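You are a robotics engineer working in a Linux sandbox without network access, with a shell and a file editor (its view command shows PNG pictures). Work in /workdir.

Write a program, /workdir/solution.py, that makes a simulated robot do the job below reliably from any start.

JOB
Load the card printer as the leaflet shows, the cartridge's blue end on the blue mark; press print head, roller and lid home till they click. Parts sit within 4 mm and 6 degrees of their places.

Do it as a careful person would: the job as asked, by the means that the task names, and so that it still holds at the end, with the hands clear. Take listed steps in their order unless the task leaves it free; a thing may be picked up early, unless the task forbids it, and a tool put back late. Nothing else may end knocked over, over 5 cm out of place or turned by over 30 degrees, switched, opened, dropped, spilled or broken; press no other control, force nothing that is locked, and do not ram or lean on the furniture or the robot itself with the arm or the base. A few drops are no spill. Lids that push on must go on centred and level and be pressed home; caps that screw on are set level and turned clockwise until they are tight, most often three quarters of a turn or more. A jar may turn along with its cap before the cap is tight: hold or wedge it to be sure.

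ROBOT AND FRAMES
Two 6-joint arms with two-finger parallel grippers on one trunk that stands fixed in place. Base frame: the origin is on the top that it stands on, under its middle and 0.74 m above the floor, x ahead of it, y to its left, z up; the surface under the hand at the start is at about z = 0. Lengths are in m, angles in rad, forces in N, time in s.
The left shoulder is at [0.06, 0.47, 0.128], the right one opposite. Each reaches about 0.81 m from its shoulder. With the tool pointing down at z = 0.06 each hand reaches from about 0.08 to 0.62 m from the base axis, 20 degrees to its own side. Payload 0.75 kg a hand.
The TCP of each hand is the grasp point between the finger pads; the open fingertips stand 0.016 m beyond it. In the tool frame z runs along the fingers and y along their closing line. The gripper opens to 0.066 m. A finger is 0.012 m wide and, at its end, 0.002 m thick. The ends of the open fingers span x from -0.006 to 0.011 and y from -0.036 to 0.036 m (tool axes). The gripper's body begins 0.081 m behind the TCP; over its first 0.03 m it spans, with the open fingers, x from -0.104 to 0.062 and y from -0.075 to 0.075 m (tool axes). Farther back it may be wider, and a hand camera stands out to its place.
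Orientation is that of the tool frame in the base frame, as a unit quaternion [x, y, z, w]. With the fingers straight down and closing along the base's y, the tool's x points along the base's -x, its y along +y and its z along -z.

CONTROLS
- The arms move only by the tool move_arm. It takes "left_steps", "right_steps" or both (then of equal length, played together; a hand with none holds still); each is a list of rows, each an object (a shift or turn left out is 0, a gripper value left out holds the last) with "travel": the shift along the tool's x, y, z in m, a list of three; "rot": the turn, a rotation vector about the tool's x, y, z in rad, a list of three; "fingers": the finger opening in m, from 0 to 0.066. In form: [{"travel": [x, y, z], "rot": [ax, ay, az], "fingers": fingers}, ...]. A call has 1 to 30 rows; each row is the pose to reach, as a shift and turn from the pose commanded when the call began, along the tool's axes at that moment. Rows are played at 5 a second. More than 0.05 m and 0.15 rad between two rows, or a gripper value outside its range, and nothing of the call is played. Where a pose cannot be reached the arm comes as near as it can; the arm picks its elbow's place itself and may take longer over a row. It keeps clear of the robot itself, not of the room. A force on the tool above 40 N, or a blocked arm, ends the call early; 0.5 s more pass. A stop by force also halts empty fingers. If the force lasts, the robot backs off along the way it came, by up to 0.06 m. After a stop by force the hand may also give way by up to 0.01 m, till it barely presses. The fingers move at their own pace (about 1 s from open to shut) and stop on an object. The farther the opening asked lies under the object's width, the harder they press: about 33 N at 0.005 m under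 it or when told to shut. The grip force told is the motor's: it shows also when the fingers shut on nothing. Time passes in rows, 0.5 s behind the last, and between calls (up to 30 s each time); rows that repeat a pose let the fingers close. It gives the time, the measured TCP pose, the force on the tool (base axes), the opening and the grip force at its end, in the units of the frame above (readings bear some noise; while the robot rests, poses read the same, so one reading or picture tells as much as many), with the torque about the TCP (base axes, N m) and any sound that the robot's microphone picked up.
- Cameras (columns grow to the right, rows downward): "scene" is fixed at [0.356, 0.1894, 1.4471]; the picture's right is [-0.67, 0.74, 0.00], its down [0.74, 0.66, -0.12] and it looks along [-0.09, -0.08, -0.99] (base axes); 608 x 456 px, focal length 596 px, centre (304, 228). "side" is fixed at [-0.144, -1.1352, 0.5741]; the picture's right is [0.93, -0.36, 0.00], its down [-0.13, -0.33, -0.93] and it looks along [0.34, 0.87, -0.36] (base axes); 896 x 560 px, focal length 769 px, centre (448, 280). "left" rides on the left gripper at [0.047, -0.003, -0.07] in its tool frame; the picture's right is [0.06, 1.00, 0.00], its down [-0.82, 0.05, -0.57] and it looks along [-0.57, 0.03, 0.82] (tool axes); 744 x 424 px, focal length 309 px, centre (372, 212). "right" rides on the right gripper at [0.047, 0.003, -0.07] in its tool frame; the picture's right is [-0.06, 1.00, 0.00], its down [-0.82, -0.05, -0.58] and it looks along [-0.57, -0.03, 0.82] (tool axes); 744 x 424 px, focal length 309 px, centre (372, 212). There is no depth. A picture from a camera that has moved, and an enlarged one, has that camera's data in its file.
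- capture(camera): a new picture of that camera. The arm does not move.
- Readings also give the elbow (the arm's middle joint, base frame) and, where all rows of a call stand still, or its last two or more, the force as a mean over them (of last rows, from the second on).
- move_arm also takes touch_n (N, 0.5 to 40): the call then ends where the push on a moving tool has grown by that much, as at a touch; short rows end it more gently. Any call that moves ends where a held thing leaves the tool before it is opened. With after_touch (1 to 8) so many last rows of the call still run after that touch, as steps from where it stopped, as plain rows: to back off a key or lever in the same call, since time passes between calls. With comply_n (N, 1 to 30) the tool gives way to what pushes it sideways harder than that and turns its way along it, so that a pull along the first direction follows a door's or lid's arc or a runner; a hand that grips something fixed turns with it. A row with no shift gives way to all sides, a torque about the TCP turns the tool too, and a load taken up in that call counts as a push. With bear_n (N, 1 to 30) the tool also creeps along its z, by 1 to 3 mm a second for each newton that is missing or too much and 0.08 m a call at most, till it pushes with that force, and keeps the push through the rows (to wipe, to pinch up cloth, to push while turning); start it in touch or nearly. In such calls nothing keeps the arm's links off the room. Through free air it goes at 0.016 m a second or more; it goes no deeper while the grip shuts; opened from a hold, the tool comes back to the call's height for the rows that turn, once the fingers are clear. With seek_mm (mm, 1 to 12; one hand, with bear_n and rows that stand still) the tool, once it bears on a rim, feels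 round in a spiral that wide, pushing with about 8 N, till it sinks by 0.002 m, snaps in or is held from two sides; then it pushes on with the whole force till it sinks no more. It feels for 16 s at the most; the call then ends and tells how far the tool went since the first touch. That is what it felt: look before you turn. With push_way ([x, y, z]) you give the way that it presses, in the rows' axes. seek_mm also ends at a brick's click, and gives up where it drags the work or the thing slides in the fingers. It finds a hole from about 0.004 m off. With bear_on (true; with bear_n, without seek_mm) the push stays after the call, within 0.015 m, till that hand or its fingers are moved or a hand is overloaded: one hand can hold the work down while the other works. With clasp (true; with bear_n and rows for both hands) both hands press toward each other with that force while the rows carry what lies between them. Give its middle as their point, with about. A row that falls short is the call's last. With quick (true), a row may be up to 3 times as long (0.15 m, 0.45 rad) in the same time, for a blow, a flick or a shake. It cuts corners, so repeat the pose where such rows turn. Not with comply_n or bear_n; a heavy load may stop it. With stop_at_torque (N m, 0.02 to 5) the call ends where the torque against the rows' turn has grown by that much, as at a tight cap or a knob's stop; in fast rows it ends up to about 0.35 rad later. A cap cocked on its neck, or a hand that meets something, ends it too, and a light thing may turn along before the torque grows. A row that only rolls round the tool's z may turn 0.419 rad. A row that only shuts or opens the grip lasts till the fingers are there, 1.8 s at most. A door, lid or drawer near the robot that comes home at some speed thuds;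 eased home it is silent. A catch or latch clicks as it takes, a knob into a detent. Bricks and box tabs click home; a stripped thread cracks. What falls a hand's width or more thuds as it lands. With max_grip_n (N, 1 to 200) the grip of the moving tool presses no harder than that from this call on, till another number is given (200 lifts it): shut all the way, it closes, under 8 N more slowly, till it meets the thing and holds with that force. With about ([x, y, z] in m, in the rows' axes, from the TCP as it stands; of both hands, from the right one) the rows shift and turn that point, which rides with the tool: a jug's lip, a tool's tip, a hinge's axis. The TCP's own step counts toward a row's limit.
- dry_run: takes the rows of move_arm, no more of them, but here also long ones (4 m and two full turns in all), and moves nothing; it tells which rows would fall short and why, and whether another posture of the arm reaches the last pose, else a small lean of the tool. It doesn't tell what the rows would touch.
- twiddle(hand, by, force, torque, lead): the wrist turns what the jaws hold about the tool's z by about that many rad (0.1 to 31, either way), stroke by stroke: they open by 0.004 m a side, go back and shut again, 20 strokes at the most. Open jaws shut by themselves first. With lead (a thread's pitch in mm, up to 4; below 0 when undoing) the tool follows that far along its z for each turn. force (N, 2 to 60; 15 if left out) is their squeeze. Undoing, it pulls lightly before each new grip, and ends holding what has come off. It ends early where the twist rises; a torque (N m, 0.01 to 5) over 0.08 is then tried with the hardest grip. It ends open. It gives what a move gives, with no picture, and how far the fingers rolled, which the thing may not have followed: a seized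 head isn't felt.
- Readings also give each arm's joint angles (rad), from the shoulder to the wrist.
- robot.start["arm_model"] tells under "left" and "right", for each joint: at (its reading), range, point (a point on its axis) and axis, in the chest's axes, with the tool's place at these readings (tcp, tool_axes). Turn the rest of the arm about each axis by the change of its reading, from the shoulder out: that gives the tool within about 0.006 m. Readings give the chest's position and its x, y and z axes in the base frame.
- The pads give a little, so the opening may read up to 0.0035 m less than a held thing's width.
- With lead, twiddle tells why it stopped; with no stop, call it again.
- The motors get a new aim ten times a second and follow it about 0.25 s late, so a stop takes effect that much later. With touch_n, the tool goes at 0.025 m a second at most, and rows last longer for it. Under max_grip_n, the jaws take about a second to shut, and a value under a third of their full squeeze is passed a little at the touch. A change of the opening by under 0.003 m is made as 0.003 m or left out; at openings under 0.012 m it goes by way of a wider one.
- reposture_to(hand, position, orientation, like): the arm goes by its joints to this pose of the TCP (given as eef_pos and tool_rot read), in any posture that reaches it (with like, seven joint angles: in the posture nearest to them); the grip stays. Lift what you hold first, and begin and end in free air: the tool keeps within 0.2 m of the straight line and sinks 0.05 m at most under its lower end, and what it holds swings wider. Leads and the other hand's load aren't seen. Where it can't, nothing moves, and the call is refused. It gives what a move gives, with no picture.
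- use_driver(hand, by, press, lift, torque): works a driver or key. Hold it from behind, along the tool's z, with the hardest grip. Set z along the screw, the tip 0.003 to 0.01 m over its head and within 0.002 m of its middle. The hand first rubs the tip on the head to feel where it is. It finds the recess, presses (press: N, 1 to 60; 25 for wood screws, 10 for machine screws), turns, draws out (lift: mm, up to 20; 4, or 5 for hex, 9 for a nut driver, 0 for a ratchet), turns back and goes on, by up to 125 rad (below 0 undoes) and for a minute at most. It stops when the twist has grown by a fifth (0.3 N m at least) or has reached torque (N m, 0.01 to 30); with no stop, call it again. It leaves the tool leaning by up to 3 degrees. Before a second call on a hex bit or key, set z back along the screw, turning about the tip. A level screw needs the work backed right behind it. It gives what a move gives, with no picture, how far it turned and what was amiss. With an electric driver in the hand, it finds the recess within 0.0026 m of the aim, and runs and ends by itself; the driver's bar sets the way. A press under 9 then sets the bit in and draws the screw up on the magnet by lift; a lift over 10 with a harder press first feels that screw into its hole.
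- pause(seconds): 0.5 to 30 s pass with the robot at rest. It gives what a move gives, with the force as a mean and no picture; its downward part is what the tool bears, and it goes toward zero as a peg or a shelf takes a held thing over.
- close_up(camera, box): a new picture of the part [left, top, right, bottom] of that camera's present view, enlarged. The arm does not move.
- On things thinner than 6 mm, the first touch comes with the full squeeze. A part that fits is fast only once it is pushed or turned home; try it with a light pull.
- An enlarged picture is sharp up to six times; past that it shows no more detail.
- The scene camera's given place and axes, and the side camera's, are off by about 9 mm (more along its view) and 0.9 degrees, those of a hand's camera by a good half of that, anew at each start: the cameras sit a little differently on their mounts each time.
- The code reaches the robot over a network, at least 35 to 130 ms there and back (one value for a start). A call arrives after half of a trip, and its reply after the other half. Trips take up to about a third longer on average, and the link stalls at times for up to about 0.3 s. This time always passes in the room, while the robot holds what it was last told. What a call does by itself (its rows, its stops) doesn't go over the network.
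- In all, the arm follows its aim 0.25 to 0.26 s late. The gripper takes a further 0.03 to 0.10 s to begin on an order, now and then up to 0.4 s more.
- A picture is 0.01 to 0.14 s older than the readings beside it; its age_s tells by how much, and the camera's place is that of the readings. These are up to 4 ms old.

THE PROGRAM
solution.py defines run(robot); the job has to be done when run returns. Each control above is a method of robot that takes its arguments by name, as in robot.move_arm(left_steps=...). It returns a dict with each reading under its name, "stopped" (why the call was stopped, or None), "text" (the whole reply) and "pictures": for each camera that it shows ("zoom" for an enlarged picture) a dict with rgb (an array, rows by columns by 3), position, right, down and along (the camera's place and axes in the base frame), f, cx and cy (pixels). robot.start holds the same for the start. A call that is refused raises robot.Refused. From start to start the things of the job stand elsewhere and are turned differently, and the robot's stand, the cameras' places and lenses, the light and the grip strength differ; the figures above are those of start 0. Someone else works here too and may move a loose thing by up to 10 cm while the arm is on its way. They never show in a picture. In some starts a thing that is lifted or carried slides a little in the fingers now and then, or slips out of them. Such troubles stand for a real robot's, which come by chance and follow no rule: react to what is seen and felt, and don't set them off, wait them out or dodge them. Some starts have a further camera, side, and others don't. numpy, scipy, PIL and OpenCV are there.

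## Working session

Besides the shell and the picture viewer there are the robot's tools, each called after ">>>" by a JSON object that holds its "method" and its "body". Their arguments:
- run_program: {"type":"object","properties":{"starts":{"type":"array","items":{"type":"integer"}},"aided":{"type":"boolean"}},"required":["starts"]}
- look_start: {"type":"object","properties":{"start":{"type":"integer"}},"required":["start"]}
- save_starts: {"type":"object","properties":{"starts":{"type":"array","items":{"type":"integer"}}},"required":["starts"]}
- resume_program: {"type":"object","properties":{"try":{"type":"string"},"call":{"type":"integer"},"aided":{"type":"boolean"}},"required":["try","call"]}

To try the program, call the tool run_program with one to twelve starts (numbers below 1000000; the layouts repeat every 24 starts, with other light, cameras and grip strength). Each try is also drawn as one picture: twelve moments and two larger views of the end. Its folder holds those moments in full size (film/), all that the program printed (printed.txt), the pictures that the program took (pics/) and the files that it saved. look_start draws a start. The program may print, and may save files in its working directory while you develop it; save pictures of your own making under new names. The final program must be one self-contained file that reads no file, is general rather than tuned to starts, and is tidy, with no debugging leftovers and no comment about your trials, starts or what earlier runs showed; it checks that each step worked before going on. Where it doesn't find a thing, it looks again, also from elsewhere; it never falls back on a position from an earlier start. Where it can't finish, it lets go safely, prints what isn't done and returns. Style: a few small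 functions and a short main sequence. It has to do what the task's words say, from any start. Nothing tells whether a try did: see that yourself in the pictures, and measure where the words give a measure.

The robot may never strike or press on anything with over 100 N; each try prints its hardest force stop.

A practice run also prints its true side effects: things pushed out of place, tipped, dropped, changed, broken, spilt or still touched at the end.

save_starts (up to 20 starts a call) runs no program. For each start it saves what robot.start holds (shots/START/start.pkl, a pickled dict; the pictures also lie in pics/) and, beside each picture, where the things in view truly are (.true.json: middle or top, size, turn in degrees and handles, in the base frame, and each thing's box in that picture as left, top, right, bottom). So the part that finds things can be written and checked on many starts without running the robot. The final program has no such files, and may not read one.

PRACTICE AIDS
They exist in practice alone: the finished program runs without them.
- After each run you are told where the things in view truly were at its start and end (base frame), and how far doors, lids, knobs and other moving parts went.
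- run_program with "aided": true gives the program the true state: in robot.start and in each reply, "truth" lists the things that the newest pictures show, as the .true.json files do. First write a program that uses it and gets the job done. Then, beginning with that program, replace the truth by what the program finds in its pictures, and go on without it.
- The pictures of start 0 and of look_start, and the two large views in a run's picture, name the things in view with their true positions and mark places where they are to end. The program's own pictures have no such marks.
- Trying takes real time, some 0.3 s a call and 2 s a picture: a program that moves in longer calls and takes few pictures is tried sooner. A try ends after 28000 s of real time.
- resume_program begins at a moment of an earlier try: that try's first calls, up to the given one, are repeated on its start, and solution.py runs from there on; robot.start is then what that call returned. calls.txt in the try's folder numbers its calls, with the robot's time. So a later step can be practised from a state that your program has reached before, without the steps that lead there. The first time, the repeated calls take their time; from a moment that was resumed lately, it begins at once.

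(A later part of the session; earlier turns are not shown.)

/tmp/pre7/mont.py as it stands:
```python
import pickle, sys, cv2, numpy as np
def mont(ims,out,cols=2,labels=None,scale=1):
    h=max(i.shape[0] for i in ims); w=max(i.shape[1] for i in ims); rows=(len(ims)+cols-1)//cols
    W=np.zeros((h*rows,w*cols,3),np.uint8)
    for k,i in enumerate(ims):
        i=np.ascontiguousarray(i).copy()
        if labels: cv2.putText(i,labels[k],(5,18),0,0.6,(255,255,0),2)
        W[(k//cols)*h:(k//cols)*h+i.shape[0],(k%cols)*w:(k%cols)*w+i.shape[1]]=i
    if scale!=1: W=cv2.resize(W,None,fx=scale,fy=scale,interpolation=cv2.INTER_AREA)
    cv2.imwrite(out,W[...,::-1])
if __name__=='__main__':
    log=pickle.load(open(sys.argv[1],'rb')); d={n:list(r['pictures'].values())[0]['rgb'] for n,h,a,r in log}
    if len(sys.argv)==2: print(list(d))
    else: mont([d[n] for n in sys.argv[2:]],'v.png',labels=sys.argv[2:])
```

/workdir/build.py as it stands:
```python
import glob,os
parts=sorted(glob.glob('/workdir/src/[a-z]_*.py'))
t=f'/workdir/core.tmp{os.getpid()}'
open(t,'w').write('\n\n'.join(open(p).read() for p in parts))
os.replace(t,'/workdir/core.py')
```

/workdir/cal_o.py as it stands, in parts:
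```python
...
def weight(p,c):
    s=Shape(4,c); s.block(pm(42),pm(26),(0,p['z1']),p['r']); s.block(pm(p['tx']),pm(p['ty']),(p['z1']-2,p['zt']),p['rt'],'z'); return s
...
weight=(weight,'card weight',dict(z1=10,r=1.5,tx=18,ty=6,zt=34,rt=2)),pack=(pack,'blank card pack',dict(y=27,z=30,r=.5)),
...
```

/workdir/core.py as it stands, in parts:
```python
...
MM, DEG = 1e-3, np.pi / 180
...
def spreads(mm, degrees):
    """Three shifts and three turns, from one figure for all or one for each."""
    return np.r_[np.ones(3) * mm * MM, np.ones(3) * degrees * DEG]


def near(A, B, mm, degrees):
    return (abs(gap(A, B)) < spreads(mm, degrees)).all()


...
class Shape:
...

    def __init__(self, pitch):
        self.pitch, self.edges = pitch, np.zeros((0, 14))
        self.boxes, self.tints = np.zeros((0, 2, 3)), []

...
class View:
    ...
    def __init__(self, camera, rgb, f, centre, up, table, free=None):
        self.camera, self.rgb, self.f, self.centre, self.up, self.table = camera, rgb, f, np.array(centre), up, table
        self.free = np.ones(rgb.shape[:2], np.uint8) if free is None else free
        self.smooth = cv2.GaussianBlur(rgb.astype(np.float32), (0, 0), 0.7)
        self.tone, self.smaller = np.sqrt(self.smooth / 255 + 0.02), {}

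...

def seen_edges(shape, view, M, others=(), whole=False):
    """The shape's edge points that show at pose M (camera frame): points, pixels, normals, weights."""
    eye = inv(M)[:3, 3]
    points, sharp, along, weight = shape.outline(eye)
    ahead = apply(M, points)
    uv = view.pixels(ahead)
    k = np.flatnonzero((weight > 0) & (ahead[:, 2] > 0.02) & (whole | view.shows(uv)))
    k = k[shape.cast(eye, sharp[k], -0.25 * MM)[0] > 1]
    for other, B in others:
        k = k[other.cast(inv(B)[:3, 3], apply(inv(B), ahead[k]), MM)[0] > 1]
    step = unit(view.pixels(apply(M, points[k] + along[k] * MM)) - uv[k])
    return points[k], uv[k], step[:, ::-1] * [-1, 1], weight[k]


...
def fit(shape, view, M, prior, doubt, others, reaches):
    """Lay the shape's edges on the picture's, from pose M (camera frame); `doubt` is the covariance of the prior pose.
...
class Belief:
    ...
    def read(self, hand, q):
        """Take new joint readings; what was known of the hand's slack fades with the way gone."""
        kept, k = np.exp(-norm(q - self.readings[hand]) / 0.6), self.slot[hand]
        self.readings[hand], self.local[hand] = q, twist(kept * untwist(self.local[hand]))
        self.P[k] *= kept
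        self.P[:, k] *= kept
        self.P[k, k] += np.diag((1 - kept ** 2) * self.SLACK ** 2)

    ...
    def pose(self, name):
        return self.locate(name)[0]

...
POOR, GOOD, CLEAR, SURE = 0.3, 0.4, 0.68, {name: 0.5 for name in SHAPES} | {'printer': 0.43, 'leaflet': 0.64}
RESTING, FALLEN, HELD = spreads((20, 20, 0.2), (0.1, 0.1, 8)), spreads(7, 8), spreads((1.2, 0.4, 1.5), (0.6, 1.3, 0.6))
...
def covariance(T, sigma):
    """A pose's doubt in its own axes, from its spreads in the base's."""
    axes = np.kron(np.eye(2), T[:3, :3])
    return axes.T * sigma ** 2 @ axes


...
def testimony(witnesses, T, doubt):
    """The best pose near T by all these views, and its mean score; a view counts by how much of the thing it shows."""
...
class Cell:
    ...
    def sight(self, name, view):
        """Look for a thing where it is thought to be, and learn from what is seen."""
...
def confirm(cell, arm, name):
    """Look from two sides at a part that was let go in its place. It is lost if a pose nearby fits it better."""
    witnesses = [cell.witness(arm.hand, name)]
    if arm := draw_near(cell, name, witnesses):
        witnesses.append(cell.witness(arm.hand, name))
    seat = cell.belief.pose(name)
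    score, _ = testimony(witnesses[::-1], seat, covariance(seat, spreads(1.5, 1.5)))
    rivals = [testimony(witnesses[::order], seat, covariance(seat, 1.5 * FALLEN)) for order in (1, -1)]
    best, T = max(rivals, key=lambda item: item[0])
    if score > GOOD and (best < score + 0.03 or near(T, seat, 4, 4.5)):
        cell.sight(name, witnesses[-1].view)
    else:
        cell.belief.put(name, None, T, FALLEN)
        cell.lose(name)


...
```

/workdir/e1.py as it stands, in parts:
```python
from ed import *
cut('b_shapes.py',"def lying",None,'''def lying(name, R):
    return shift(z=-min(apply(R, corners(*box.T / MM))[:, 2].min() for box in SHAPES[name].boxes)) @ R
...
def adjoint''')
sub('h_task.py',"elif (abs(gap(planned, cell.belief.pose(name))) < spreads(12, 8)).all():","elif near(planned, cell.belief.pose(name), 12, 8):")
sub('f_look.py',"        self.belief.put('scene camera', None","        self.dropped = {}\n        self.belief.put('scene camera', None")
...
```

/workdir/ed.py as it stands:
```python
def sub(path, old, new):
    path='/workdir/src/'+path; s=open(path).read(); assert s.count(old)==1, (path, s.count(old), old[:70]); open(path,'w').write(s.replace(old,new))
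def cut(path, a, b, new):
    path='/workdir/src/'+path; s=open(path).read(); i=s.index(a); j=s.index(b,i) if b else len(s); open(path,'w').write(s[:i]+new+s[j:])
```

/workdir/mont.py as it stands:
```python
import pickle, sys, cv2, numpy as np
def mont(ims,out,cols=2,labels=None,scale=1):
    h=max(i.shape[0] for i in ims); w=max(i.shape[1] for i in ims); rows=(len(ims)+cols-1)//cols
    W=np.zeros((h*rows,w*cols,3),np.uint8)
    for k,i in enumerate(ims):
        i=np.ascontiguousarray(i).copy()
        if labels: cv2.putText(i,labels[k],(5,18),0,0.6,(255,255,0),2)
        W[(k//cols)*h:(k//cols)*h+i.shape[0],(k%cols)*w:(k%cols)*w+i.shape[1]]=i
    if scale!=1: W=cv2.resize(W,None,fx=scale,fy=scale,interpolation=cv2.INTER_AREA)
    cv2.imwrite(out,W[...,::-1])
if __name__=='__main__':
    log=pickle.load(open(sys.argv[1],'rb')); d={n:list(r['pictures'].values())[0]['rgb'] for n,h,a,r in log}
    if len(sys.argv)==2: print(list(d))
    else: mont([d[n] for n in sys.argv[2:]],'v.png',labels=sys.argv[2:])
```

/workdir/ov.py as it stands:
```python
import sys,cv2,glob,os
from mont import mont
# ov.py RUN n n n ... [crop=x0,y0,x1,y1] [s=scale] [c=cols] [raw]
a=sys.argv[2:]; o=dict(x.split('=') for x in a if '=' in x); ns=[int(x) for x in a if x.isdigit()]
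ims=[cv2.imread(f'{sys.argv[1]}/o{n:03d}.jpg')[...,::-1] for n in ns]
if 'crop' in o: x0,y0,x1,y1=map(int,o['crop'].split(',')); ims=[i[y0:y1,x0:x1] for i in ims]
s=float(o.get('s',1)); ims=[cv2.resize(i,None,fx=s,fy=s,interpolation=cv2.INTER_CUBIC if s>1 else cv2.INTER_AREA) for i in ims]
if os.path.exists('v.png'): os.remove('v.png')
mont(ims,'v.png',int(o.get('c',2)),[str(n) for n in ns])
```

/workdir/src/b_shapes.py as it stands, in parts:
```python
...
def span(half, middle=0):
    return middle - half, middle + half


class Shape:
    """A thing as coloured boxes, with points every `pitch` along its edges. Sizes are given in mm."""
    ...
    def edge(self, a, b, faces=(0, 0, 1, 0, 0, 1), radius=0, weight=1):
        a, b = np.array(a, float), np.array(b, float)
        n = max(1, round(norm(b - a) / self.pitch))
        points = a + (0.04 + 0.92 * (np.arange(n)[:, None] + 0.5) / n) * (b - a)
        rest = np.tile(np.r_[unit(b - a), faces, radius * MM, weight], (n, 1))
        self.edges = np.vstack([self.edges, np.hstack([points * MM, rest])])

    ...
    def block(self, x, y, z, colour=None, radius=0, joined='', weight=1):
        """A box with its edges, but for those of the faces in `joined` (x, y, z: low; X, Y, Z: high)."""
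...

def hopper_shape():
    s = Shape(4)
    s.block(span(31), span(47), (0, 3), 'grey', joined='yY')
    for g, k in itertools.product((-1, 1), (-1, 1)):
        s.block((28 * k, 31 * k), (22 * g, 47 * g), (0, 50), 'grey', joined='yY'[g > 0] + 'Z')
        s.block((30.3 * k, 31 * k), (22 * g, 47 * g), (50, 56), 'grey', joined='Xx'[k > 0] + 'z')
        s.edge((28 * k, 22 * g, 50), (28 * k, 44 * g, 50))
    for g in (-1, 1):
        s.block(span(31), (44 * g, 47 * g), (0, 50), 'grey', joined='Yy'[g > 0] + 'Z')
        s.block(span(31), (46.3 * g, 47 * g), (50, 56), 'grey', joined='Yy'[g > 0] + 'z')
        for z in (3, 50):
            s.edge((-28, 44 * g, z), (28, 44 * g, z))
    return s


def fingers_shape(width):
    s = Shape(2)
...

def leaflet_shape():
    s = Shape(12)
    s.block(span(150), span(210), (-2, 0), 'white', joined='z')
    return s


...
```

View /workdir/v.png

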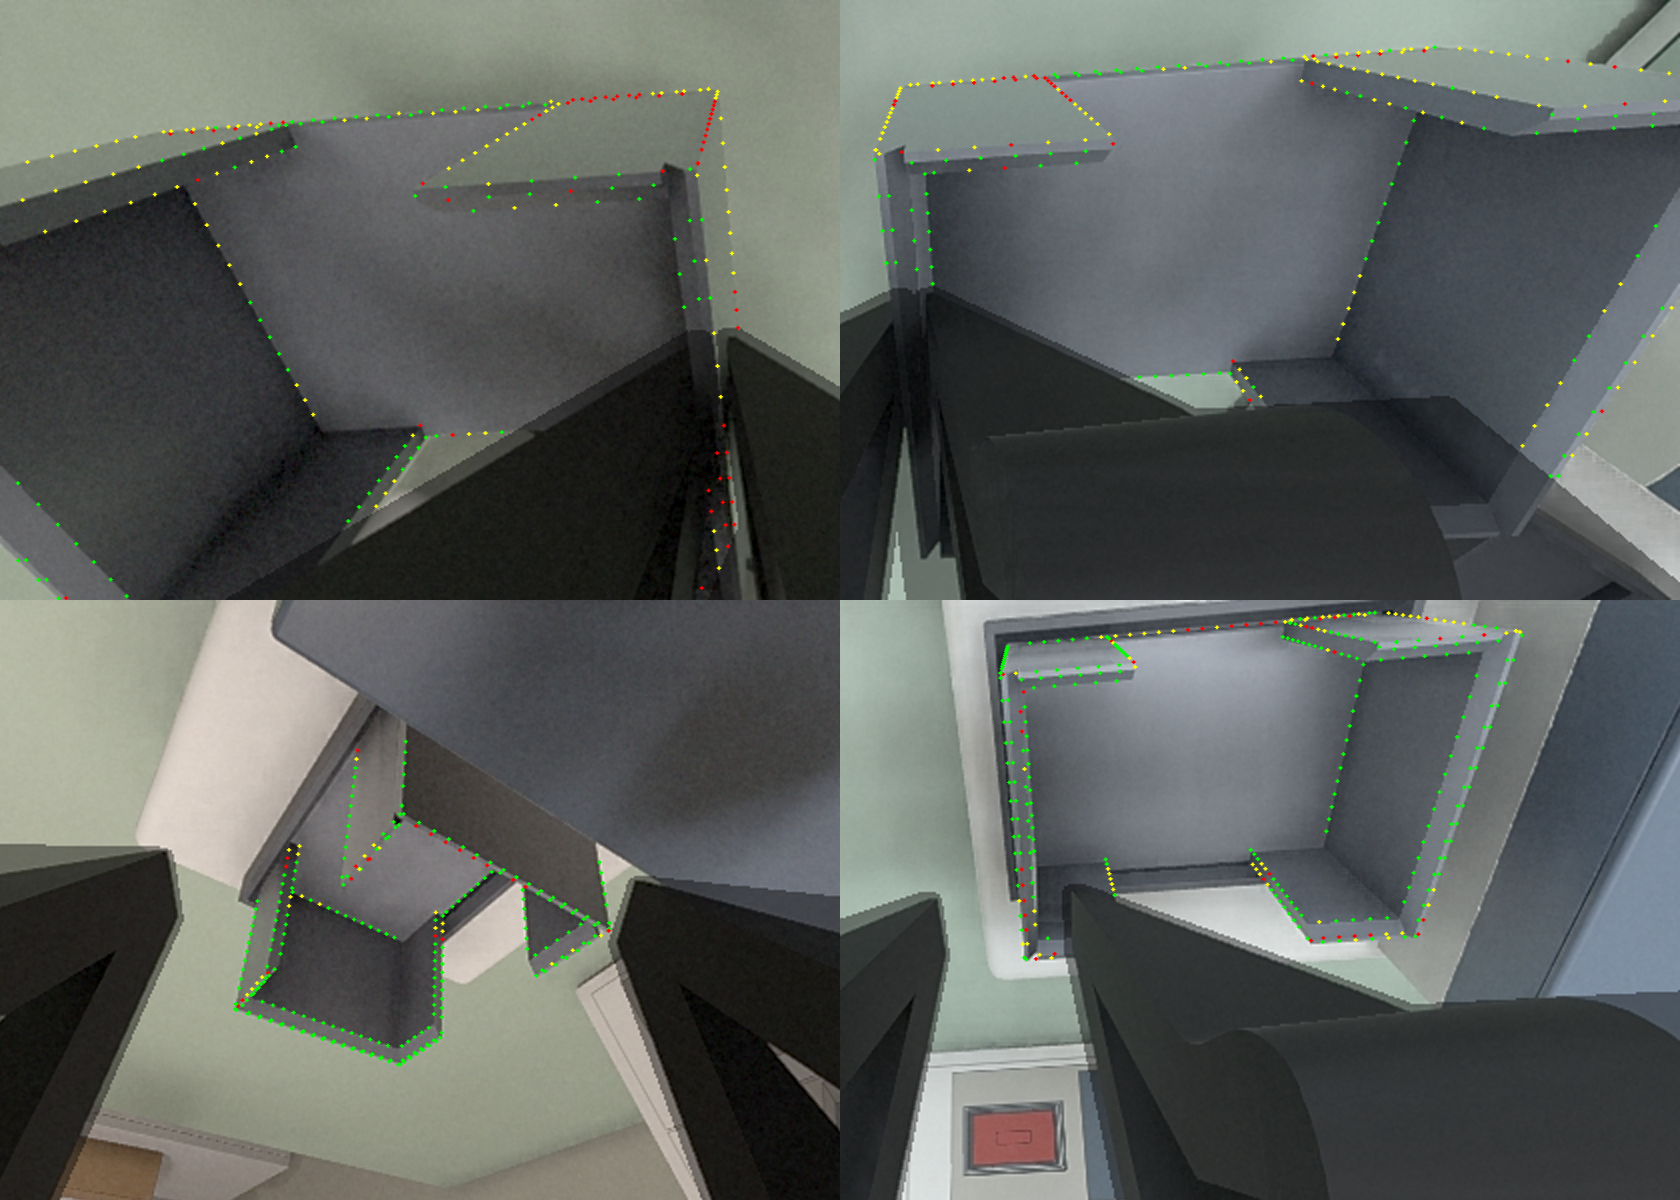

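```bash
cd /workdir && export OMP_NUM_THREADS=1 && cat ed.py && python3 - <<'E'
from ed import *
cut('b_shapes.py','def hopper_shape():','def leaflet_shape','''def hopper_shape():
    s = Shape(4)
    s.block(span(31), span(47), (0, 3.3), 'grey', joined='yY')
    for g, k in itertools.product((-1, 1), (-1, 1)):
        s.block((27.8 * k, 31 * k), (22 * g, 47 * g), (0, 51.5), 'grey', joined='yY'[g > 0] + 'Z')
        s.block((29.9 * k, 31 * k), (22 * g, 47 * g), (51.5, 55.7), 'grey', joined='Xx'[k > 0] + 'z')
        for inset, z in ((3.2, 3.3), (3.2, 51.5), (1.1, 55.7)):
            s.edge(((31 - inset) * k, 22 * g, z), ((31 - inset) * k, (47 - inset) * g, z))
            s.edge((0, (47 - inset) * g, z), ((31 - inset) * k, (47 - inset) * g, z))
    for g in (-1, 1):
        s.block(span(31), (43.8 * g, 47 * g), (0, 51.5), 'grey', joined='Yy'[g > 0] + 'Z')
        s.block(span(31), (45.9 * g, 47 * g), (51.5, 55.7), 'grey', joined='Yy'[g > 0] + 'z')
    return s


''')
E
sed -n 170,200p src/b_shapes.py; time python3 hs2.py hopper old:.01,crowd:.01,old:.005,crowd:.005 021 030 033 2>&1 | cut -c1-220
```

```text
def sub(path, old, new):
    path='/workdir/src/'+path; s=open(path).read(); assert s.count(old)==1, (path, s.count(old), old[:70]); open(path,'w').write(s.replace(old,new))
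def cut(path, a, b, new):
    path='/workdir/src/'+path; s=open(path).read(); i=s.index(a); j=s.index(b,i) if b else len(s); open(path,'w').write(s[:i]+new+s[j:])
    return s


def hopper_shape():
    s = Shape(4)
    s.block(span(31), span(47), (0, 3.3), 'grey', joined='yY')
    for g, k in itertools.product((-1, 1), (-1, 1)):
        s.block((27.8 * k, 31 * k), (22 * g, 47 * g), (0, 51.5), 'grey', joined='yY'[g > 0] + 'Z')
        s.block((29.9 * k, 31 * k), (22 * g, 47 * g), (51.5, 55.7), 'grey', joined='Xx'[k > 0] + 'z')
        for inset, z in ((3.2, 3.3), (3.2, 51.5), (1.1, 55.7)):
            s.edge(((31 - inset) * k, 22 * g, z), ((31 - inset) * k, (47 - inset) * g, z))
            s.edge((0, (47 - inset) * g, z), ((31 - inset) * k, (47 - inset) * g, z))
    for g in (-1, 1):
        s.block(span(31), (43.8 * g, 47 * g), (0, 51.5), 'grey', joined='Yy'[g > 0] + 'Z')
        s.block(span(31), (45.9 * g, 47 * g), (51.5, 55.7), 'grey', joined='Yy'[g > 0] + 'z')
    return s


def leaflet_shape():
    s = Shape(12)
    s.block(span(150), span(210), (-2, 0), 'white', joined='z')
    return s


def room_shape():
    """The leaning mast between the arms, and the space round their bases that the arms keep out of."""
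    s = Shape(1)
    s.box(span(48), span(48), (0, 90))
    for z in range(90, 600, 40):
        s.box(span(42, 20 - 0.4 * z), span(32), (z, z + 40))
    for y, a in itertools.product((-470, 470), np.arange(9, 90, 9) * DEG):
030_start45 hopper 69 true 10 0.49  1.4 [8. 3. 1.] | 0.43  4.0 [5. 3. 1.] | 0.49  1.4 [8. 3. 1.] | 0.44  3.8 [ 5.  2. -3.]
033_start23 hopper 76 true 4 0.51  0.5 [-3. -2.  2.] | 0.46  0.5 [-3. -2.  2.] | 0.51  0.5 [-3. -2.  2.] | 0.45  0.6 [-3. -2.  4.]
033_start23 hopper 79 true 10 0.49  0.7 [ 2. -3.  2.] | 0.48  8.7 [-1. -3. -2.] | 0.49  0.7 [ 2. -3.  2.] | 0.48  8.7 [-1. -3. -2.]
033_start23 hopper 80 true 10 0.52  0.2 [ 2. -3.  3.] | 0.52 10.6 [-2. -3. -1.] | 0.52  0.2 [ 2. -3.  5.] | 0.52 10.6 [-2. -3. -1.]
033_start23 hopper 81 true 10 0.49  0.3 [ 2. -3.  1.] | 0.53 10.6 [-2. -3. -2.] | 0.49  0.2 [ 2. -3.  6.] | 0.53 10.6 [-3. -3. -1.]
033_start23 hopper 82 true 10 0.48  1.2 [ 3. -3.  6.] | 0.54 10.1 [-2. -3. -2.] | 0.48  1.2 [ 3. -3.  6.] | 0.54 10.1 [-2. -3. -2.]
033_start23 hopper 83 true 9 0.49  1.8 [ 4. -4.  5.] | 0.54  9.3 [-2. -4. -1.] | 0.48  4.6 [ 3. -4.  6.] | 0.54  9.3 [-2. -4. -1.]
033_start23 hopper 84 true 14 0.50  1.4 [ 6. -4.  7.] | 0.52 13.7 [-2. -4. -1.] | 0.45  1.6 [ 5. -4.  2.] | 0.52 13.7 [-2. -4. -1.]
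033_start23 hopper 85 true 13 0.44  0.7 [ 7. -4.  6.] | 0.52 13.6 [-2. -4. -2.] | 0.44  2.1 [ 6. -4.  2.] | 0.52 13.6 [-2. -4. -2.]
033_start23 hopper 86 true 12 0.43  6.3 [-0. -4.  2.] | 0.51 12.2 [-2. -4. -1.] | 0.39  2.6 [ 2. -4.  3.] | 0.51 12.2 [-2. -4. -1.]
033_start23 hopper 87 true 11 0.53 11.2 [-3. -4. -1.] | 0.53 11.3 [-3. -4. -1.] | 0.44  1.7 [ 5. -4.  3.] | 0.53 11.2 [-3. -4. -1.]
033_start23 hopper 88 true 10 0.49 10.7 [-2. -4. -1.] | 0.50 10.7 [-2. -4. -1.] | 0.47  0.3 [ 3. -4.  2.] | 0.50 10.7 [-2. -4. -1.]
033_start23 hopper 89 true 12 0.51 11.9 [-3. -4. -2.] | 0.51 11.9 [-3. -4. -2.] | 0.44  1.0 [ 6. -4.  1.] | 0.51 11.9 [-3. -4. -2.]
033_start23 hopper 90 true 12 0.50 12.1 [-2. -3. -1.] | 0.50 12.2 [-2. -3. -1.] | 0.40  2.3 [-1. -4.  2.] | 0.50 12.2 [-2. -3. -1.]
033_start23 hopper 91 true 11 0.51 10.8 [-3. -3. -2.] | 0.50 10.9 [-3. -3. -0.] | 0.42  1.5 [-4. -3.  1.] | 0.50 10.9 [-3. -3. -0.]
033_start23 hopper 92 true 7 0.46  7.2 [-3. -4. -1.] | 0.46  7.2 [-3. -4. -1.] | 0.41  2.4 [-5. -4.  1.] | 0.46  7.2 [-3. -4. -1.]
('hopper', ('old', 0.01)) 100 mean 1.22 >2.5: 10 score [0.42 0.54]
('hopper', ('crowd', 0.01)) 100 mean 0.44 >2.5: 2 score [0.43 0.54]
('hopper', ('old', 0.005)) 100 mean 1.74 >2.5: 16 score [0.41 0.54]
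('hopper', ('crowd', 0.005)) 100 mean 0.44 >2.5: 2 score [0.44 0.54]
real	3m36.128s
user	6m16.677s
sys	0m1.031s
```

```bash
cd /workdir && export OMP_NUM_THREADS=1
time python3 hs2.py lid,cartridge,pack,weight old:.01,crowd:.01 030 033 2>&1 | cut -c1-220; cat d3.py | sed -n 16,60p; cat t8.py
```

```text
030_start69 pack 120 true 0 0.47  2.8 [ 1.  4. -1.] | 0.48  0.9 [ 1.  5. -0.]
033_start7 weight 103 true 4 0.54  1.1 [-1. -1.  0.] | 0.52  1.2 [-1. -1.  0.]
033_start7 weight 104 true 3 0.54  0.4 [-1. -0. -0.] | 0.53  2.0 [-2. -0.  1.]
('cartridge', ('old', 0.01)) 56 mean 0.36 >2.5: 0 score [0.57 0.63]
('cartridge', ('crowd', 0.01)) 56 mean 0.34 >2.5: 0 score [0.59 0.64]
('lid', ('old', 0.01)) 50 mean 0.33 >2.5: 0 score [0.56 0.61]
('lid', ('crowd', 0.01)) 50 mean 0.34 >2.5: 0 score [0.59 0.64]
('pack', ('old', 0.01)) 102 mean 0.36 >2.5: 1 score [0.44 0.58]
('pack', ('crowd', 0.01)) 102 mean 0.33 >2.5: 0 score [0.44 0.58]
('weight', ('old', 0.01)) 90 mean 0.65 >2.5: 2 score [0.5  0.65]
('weight', ('crowd', 0.01)) 90 mean 0.63 >2.5: 1 score [0.49 0.66]
ST=pickle.load(open('/workdir/shots/0/start.pkl','rb'))
if __name__=='__main__':
  ims=[]
  for f in sorted(glob.glob(f'runs/{sys.argv[1]}/seen.pkl')):
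    groups={}
    for d in pickle.load(open(f,'rb')):
        t=d['true']
        if t and (len(sys.argv)<3 or d['name'] in sys.argv[2:]):
            p=apply(inv(d['C']),np.array(t['centre'])); uv=np.array(d['view']['centre'])+d['view']['f']*p[:2]/p[2]; h,w=2*np.array(d['view']['centre'])[::-1]
            v=unpack(d['view'])
            if p[2]>0 and v.shows(uv) and (d['view']['cam'][0]!='s' or norm(d['spot'][:2]-t['centre'][:2])<.04):
                groups.setdefault((d['name'],tuple(np.round(t['centre'],2))),{}).setdefault(d['k'],d)
    for (n,_),G in groups.items():
        earlier=[]; last=[]
        for k,d in list(G.items())[:3]:
            if k<8 or (n in SMALL and os.environ.get("H") and (f[15],k) not in [("0",39),("0",40),("0",41),("0",78),("1",17),("5",11),("0",15)]): continue
            t0=time.time(); c=mkcell(d,os.path.dirname(f)); v=unpack(d['view']); w=Witness(c,n,v); tc=np.array(d['true']['centre'])
            S=w.spots(); off=[norm(np.cross(s-tc,unit(tc-w.pose[:3,3]))) for s in S]
            if not S: print(f[5:16],n,k,'NO SPOT'); continue
            s=S[np.argmin(off)]; sc,T=w.best_pose(s,last,earlier)
            print(f[9:16],n,k,v.camera[0],f'spot#{np.argmin(off)} {min(off)*1e3:.0f}mm {len(w.footholds(s))}f score {sc:.2f}',terr(n,T,d['true']),f'{time.time()-t0:.0f}s',flush=True)
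            if sc>.5: earlier.append(w); last=[T]
            im=draw(n,v,w.back@T); u=v.pixels(apply(w.back,tc)).astype(int); r=int(v.f*.075/norm(tc-w.pose[:3,3]))+8
            ims.append(cv2.resize(cv2.getRectSubPix(im,(2*r,2*r),tuple(map(float,u))),(200,200),interpolation=cv2.INTER_AREA))
  if ims: mont(ims,os.environ.get('O','v.png'),7,[str(i) for i in range(len(ims))])
from dev import *
import core
from t3 import err
class Replay:
    i=2
    def __init__(s,S):
        s.start,log=pickle.load(open(f'runs/014_start{S}/log.pkl','rb'))
        s.caps=[(k['camera'],a) for n,k,a in log if n=='capture']
        z=[a['pictures']['zoom']['rgb'] for n,k,a in log if n=='close_up']
        s.M=np.vstack([np.hstack(z[i*3:i*3+3]) for i in range(3)]); s.log=log
        th={}
        for a in [s.start]+[a for _,_,a in log]:
            for t in a.get('truth',[]): th[t['name']]=t
        s.TR=truth(th.values())
        s.TR['printer']=shift(*s.TR['printer'][:2,3])
        if 'leaflet' in s.TR:
            T=s.TR['leaflet']; s.TR['leaflet']=shift(*T[:2,3])@turn(2,np.arctan2(T[1,0],T[0,0]))@shift(-.022)@RESTS['leaflet'][0][0]
    def capture(s,camera): return s.caps[s.i][1]
    def close_up(s,camera,box):
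        p=s.start['pictures']['scene']; H,W=p['rgb'].shape[:2]; z=W/(box[2]-box[0]); k=z/3
        A=np.array([[k,0,-box[0]*z+.5*k-.5],[0,k,-box[1]*z+.5*k-.5]])
        return {'pictures':{'zoom':dict(p,rgb=cv2.warpAffine(s.M,A,(W,H),flags=cv2.INTER_CUBIC),f=p['f']*z,cx=(p['cx']-box[0])*z,cy=(p['cy']-box[1])*z)}}
om=Witness.best_pose; ML=[]
def mt(s,*a):
    r=om(s,*a); ML.append((s.name,r[0],r[1])); return r
Witness.best_pose=mt
def rep(c,R): return ' '.join(f'{n[:3]}:'+('LOST' if n in c.lost else '?' if n not in R.TR else '%.0f/%.0f'%(lambda e:(norm(e[:3]),norm(e[3:])))(err(n,c.belief.pose(n),R.TR))) for n in SHAPES)
def ms(R):
    o=''
    for n in SHAPES:
        L=[(sc,n in R.TR and (lambda e:norm(e[:3])<45 and norm(e[3:])<12)(err(n,T,R.TR))) for m,sc,T in ML if m==n]
        if L: o+=f' {n[:3]} {max([s for s,k in L if k],default=0)*100:.0f}|{max([s for s,k in L if not k],default=0)*100:.0f}'
    ML.clear(); return o
if __name__=='__main__':
  for S in map(int,sys.argv[1:]):
    R=Replay(S); c=Cell(R); t=time.time()
    for i,(cam,a) in enumerate(R.caps):
        R.i=i
        if i<2: c.picture(cam); continue
        if i in(2,6):
            for h in SIDE: c.belief.read(h,c.belief.posture(h,shift(.22,.5*SIDE[h],.283)@DOWN))
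        seen=c.look(cam,*SHAPES); m=ms(R)
        if i==2: print(S,'scene',m)
        elif m or c.lost: print('   ',i,m,'lost',c.lost or '')
    print('  end',table_top(c.overview,c.belief.pose('scene camera')).ravel(),[(1/np.median(h,0)[::2]) for h in c.hues.values()],rep(c,R),f'{time.time()-t:.0f}s',flush=True)
real	2m32.882s
user	4m31.164s
sys	0m1.463s
```

```bash
cd /workdir && export OMP_NUM_THREADS=1 && cat > t8c.py <<'E'
import sys, core, hs2, runpy
core.seen_edges=hs2.crowd
runpy.run_path(sys.argv.pop(1),run_name='__main__')
E
(python3 t8.py 0 3 5 7 10 > a.txt 2>&1 &  python3 t8c.py t8.py 0 3 5 7 10 > b.txt 2>&1; wait); cut -c1-230 a.txt | sed -E 's/\[[^]]*\]+ *//g; s/array\(//g'; echo; cut -c1-330 b.txt | sed -E 's/\[[^]]*\]+ *//g; s/array\(//g'
```

```text
Traceback (most recent call last):
  File "/workdir/t8.py", line 39, in <module>
    if i<2: c.picture(cam); continue
            ~~~~~~~~~^^^^^
  File "/workdir/core.py", line 1047, in picture
    self.sight_fingers(camera, view)
    ~~~~~~~~~~~~~~~~~~^^^^^^^^^^^^^^
  File "/workdir/core.py", line 1081, in sight_fingers
    score, M, information = search(fingers_shape(self.arms.width), view, guesses, 2 * doubt, behind=None)
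                                   ^^^^^^^^^^^^^
NameError: name 'fingers_shape' is not defined. Did you mean: 'printer_shape'?

Traceback (most recent call last):
  File "/workdir/t8c.py", line 3, in <module>
    runpy.run_path(sys.argv.pop(1),run_name='__main__')
    ~~~~~~~~~~~~~~^^^^^^^^^^^^^^^^^^^^^^^^^^^^^^^^^^^^^
  File "t8.py", line 39, in <module>
    if i<2: c.picture(cam); continue
            ~~~~~~~~~^^^^^
  File "/workdir/core.py", line 1047, in picture
    self.sight_fingers(camera, view)
    ~~~~~~~~~~~~~~~~~~^^^^^^^^^^^^^^
  File "/workdir/core.py", line 1081, in sight_fingers
    score, M, information = search(fingers_shape(self.arms.width), view, guesses, 2 * doubt, behind=None)
                                   ^^^^^^^^^^^^^
NameError: name 'fingers_shape' is not defined. Did you mean: 'printer_shape'?
```

```bash
cd /workdir && export OMP_NUM_THREADS=1 && awk '/^def hopper_shape/{f=1} /^def leaflet_shape/{f=0} f' cand_a.py | sed -n '14,60p'
```

```text
def fingers_shape(width):
    s = Shape(2)
    s.box(span(0.1), span(width / MM / 2), (20, 20.2))
    for g in (-1, 1):
        for a, b, weight in (((8.5, 0, 15.7), (-1.4, 0, 15.7), 3), ((-1.4, 0, 15.7), (-17.4, 4.4, -30), 1),
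                             ((8.5, 1.9, 15.7), (16.7, 19.7, -25), 1)):
            s.edge(*(np.add([a, b], [0, width / MM / 2, 0]) * [1, g, 1]), (0, 0, -1, 0, 0, -1), weight=weight)
    return s
```

```bash
cd /workdir && export OMP_NUM_THREADS=1 && python3 - <<'E'
from ed import *
s=open('cand_a.py').read(); f=s[s.index('def fingers_shape'):s.index('def leaflet_shape')]
sub('b_shapes.py','def leaflet_shape',f+'def leaflet_shape')
E
python3 build.py; diff <(grep -E "^(def|class) " cand_a.py) <(grep -E "^(def|class) " core.py); (python3 t8.py 0 3 5 7 10 > a.txt 2>&1 &  python3 t8c.py t8.py 0 3 5 7 10 > b.txt 2>&1; wait); cut -c1-330 a.txt | sed -E 's/\[[^]]*\]+ *//g; s/array\(//g'; echo; cut -c1-330 b.txt | sed -E 's/\[[^]]*\]+ *//g; s/array\(//g'
```

```text
63a64
> def testimony(witnesses, T, doubt):
86c87,88
< def examine(cell, name):
---
> def draw_near(cell, name, witnesses):
> def confirm(cell, arm, name):
0 scene  pri 54|27 hea 77|0 rol 73|0 car 67|0 lid 71|28 hop 54|43 pac 83|44 wei 83|0 lea 82|40
  end , dtype=float32), , dtype=float32), , dtype=float32)] pri:9/0 hea:9/1 rol:11/1 car:10/0 lid:8/0 hop:8/0 pac:11/0 wei:10/0 lea:10/0 25s
3 scene  pri 56|26 hea 68|0 rol 72|0 car 71|0 lid 66|0 hop 61|33 pac 71|48 wei 77|0 lea 77|48
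  end , dtype=float32), , dtype=float32), , dtype=float32)] pri:7/0 hea:6/0 rol:9/0 car:9/1 lid:9/0 hop:7/0 pac:8/0 wei:8/1 lea:9/0 22s
5 scene  pri 58|26 hea 61|0 rol 69|0 car 69|0 lid 62|25 hop 55|29 pac 75|44 wei 74|0 lea 73|46
  end , dtype=float32), , dtype=float32), , dtype=float32)] pri:7/1 hea:6/0 rol:4/1 car:4/1 lid:9/0 hop:7/0 pac:3/1 wei:3/1 lea:6/0 23s
7 scene  pri 58|0 hea 63|0 rol 73|28 car 70|0 lid 66|23 hop 54|30 pac 74|41 wei 85|0 lea 75|38
  end , dtype=float32), , dtype=float32), , dtype=float32)] pri:2/0 hea:3/1 rol:2/1 car:2/0 lid:2/0 hop:0/0 pac:2/0 wei:1/1 lea:4/0 26s
10 scene  pri 55|25 hea 59|0 rol 67|0 car 68|0 lid 65|25 hop 58|31 pac 63|48 wei 78|0 lea 78|54
  end , dtype=float32), , dtype=float32), , dtype=float32)] pri:11/1 hea:15/1 rol:14/1 car:9/1 lid:13/1 hop:7/1 pac:12/1 wei:13/1 lea:15/2 25s

0 scene  pri 55|26 hea 80|0 rol 76|0 car 68|0 lid 72|26 hop 55|38 pac 85|45 wei 84|0 lea 82|40
  end , dtype=float32), , dtype=float32), , dtype=float32)] pri:9/0 hea:9/0 rol:11/0 car:9/0 lid:8/0 hop:8/0 pac:11/0 wei:9/0 lea:10/0 48s
3 scene  pri 59|26 hea 0|69 rol 74|0 car 73|0 lid 67|0 hop 63|31 pac 74|47 wei 78|0 lea 77|49
  end , dtype=float32), , dtype=float32), , dtype=float32)] pri:8/0 hea:9/17 rol:10/0 car:10/1 lid:10/0 hop:8/0 pac:8/0 wei:9/1 lea:9/0 45s
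5 scene  pri 60|26 hea 61|0 rol 70|0 car 71|0 lid 63|27 hop 58|31 pac 76|44 wei 74|0 lea 74|45
  end , dtype=float32), , dtype=float32), , dtype=float32)] pri:7/1 hea:6/1 rol:4/1 car:4/1 lid:9/0 hop:7/0 pac:3/1 wei:3/1 lea:6/0 44s
7 scene  pri 60|0 hea 64|0 rol 75|0 car 70|0 lid 67|22 hop 57|29 pac 74|42 wei 85|0 lea 74|37
  end , dtype=float32), , dtype=float32), , dtype=float32)] pri:2/0 hea:5/1 rol:4/1 car:4/0 lid:2/0 hop:1/0 pac:5/0 wei:2/1 lea:4/0 39s
10 scene  pri 57|37 hea 60|0 rol 68|0 car 69|0 lid 65|25 hop 61|32 pac 61|50 wei 78|0 lea 78|55
  end , dtype=float32), , dtype=float32), , dtype=float32)] pri:11/1 hea:15/1 rol:14/1 car:10/1 lid:13/1 hop:7/1 pac:13/1 wei:14/1 lea:15/2 43s
```

```bash
cd /workdir && export OMP_NUM_THREADS=1 && python3 - <<'E'
from ed import *
sub('b_shapes.py','''    def __init__(self, pitch):
        self.pitch, self.edges = pitch, np.zeros((0, 14))''','''    def __init__(self, pitch, thin=False):
        self.pitch, self.thin, self.edges = pitch, thin, np.zeros((0, 14))''')
sub('b_shapes.py','''    s = Shape(4)
    s.block(span(31), span(47)''','''    s = Shape(4, thin=True)
    s.block(span(31), span(47)''')
sub('c_vision.py','''    return points[k], uv[k], step[:, ::-1] * [-1, 1], weight[k]
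''','''    uv, normal, weight = uv[k], step[:, ::-1] * [-1, 1], weight[k]
    return points[k], uv, normal, weight / (crowding(uv, normal, shape.pitch * MM * view.f / ahead[k, 2:])
                                            if shape.thin else 1)
''')
sub('c_vision.py','def seen_edges(','''def crowding(uv, normal, pitch):
    """How many edge points fall on the same piece of the picture as each one, as those of a wall seen edge on do."""
    du, dv = uv[:, :1] - uv[:, 0], uv[:, 1:] - uv[:, 1]
    return ((abs(du * normal[:, :1] + dv * normal[:, 1:]) < 1.5) & (np.hypot(du, dv) < 1.5 + pitch / 2)).sum(1)


def seen_edges(''')
sub('c_vision.py','''    uv, normal, weight = uv[k], step[:, ::-1] * [-1, 1], weight[k]
    return points[k], uv, normal, weight / (crowding(uv, normal, shape.pitch * MM * view.f / ahead[k, 2:])
                                            if shape.thin else 1)
''','''    normal = step[:, ::-1] * [-1, 1]
    crowd = crowding(uv[k], normal, shape.pitch * MM * view.f / ahead[k, 2:]) if shape.thin else 1
    return points[k], uv[k], normal, weight[k] / crowd
''')
cut('h_task.py','''    seat = cell.belief.pose(name)
    score, _ =''','''        cell.sight(name, witnesses[-1].view)''','''    seat = cell.belief.pose(name)
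    fits = [testimony(witnesses[::order], seat, covariance(seat, sigma))
            for order in (1, -1) for sigma in (spreads(1.5, 1.5), 1.5 * FALLEN)]
    score, T = max(fits, key=lambda fit: fit[0] + 0.03 * near(fit[1], seat, 4, 4.5))
    if score > GOOD and near(T, seat, 4, 4.5):
''')
E
python3 build.py; sed -n '/^def confirm/,/^def seat_near/p' core.py; python3 hs2.py hopper old:.01 033 | cut -c1-150;  python3 t8.py 0 3 | cut -c1-130
```

```text
def confirm(cell, arm, name):
    """Look from two sides at a part that was let go in its place. It is lost if a pose nearby fits it better."""
    witnesses = [cell.witness(arm.hand, name)]
    if arm := draw_near(cell, name, witnesses):
        witnesses.append(cell.witness(arm.hand, name))
    seat = cell.belief.pose(name)
    fits = [testimony(witnesses[::order], seat, covariance(seat, sigma))
            for order in (1, -1) for sigma in (spreads(1.5, 1.5), 1.5 * FALLEN)]
    score, T = max(fits, key=lambda fit: fit[0] + 0.03 * near(fit[1], seat, 4, 4.5))
    if score > GOOD and near(T, seat, 4, 4.5):
        cell.sight(name, witnesses[-1].view)
    else:
        cell.belief.put(name, None, T, FALLEN)
        cell.lose(name)


def seat_near(cell, name, T):
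033_start23 hopper 76 true 4 0.46  0.5 [-3. -2.  2.]
('hopper', ('old', 0.01)) 53 mean 0.44 >2.5: 1 score [0.45 0.54]
0 scene  pri 54|27 hea 77|0 rol 73|0 car 67|0 lid 71|28 hop 55|38 pac 83|44 wei 83|0 lea 82|40
  end [-0.11 -0.61  0.69  0.6 ] [array([1.14, 1.15], dtype=float32), array([1.06, 1.23], dtype=float32), array([1.09, 1.21], dtype
3 scene  pri 56|26 hea 68|0 rol 72|0 car 71|0 lid 66|0 hop 63|31 pac 71|48 wei 77|0 lea 77|48
  end [-0.05 -0.57  0.75  0.66] [array([1.05, 1.23], dtype=float32), array([1.06, 1.24], dtype=float32), array([1.08, 1.21], dtype
```

```bash
cd /workdir && export OMP_NUM_THREADS=1 && timeout 500 python3 d3.py '033_start47' hopper 2>&1 | tail; python3 ov.py runs/033_start47 69 70 71 72 c=2 s=0.8; echo '{"cap":3000,"held":1,"mis":{"hopper":1,"pack":0.6,"weight":0.6,"cartridge":0.5},"mismax":1}' > inject.json
```

```text
start47 hopper 69 r spot#0 13mm 1f score 0.76 err [ 9. -4. -4.] tilt 0/1 26s
start47 hopper 70 r spot#0 8mm 1f score 0.59 err [ 2. -1. -2.] tilt 0/0 26s
start47 hopper 71 r spot#0 18mm 1f score 0.55 err [ 2. -1. -2.] tilt 0/0 32s
start47 hopper 73 r spot#0 2mm 1f score 0.74 err [ 2. -2. -3.] tilt 0/0 26s
```

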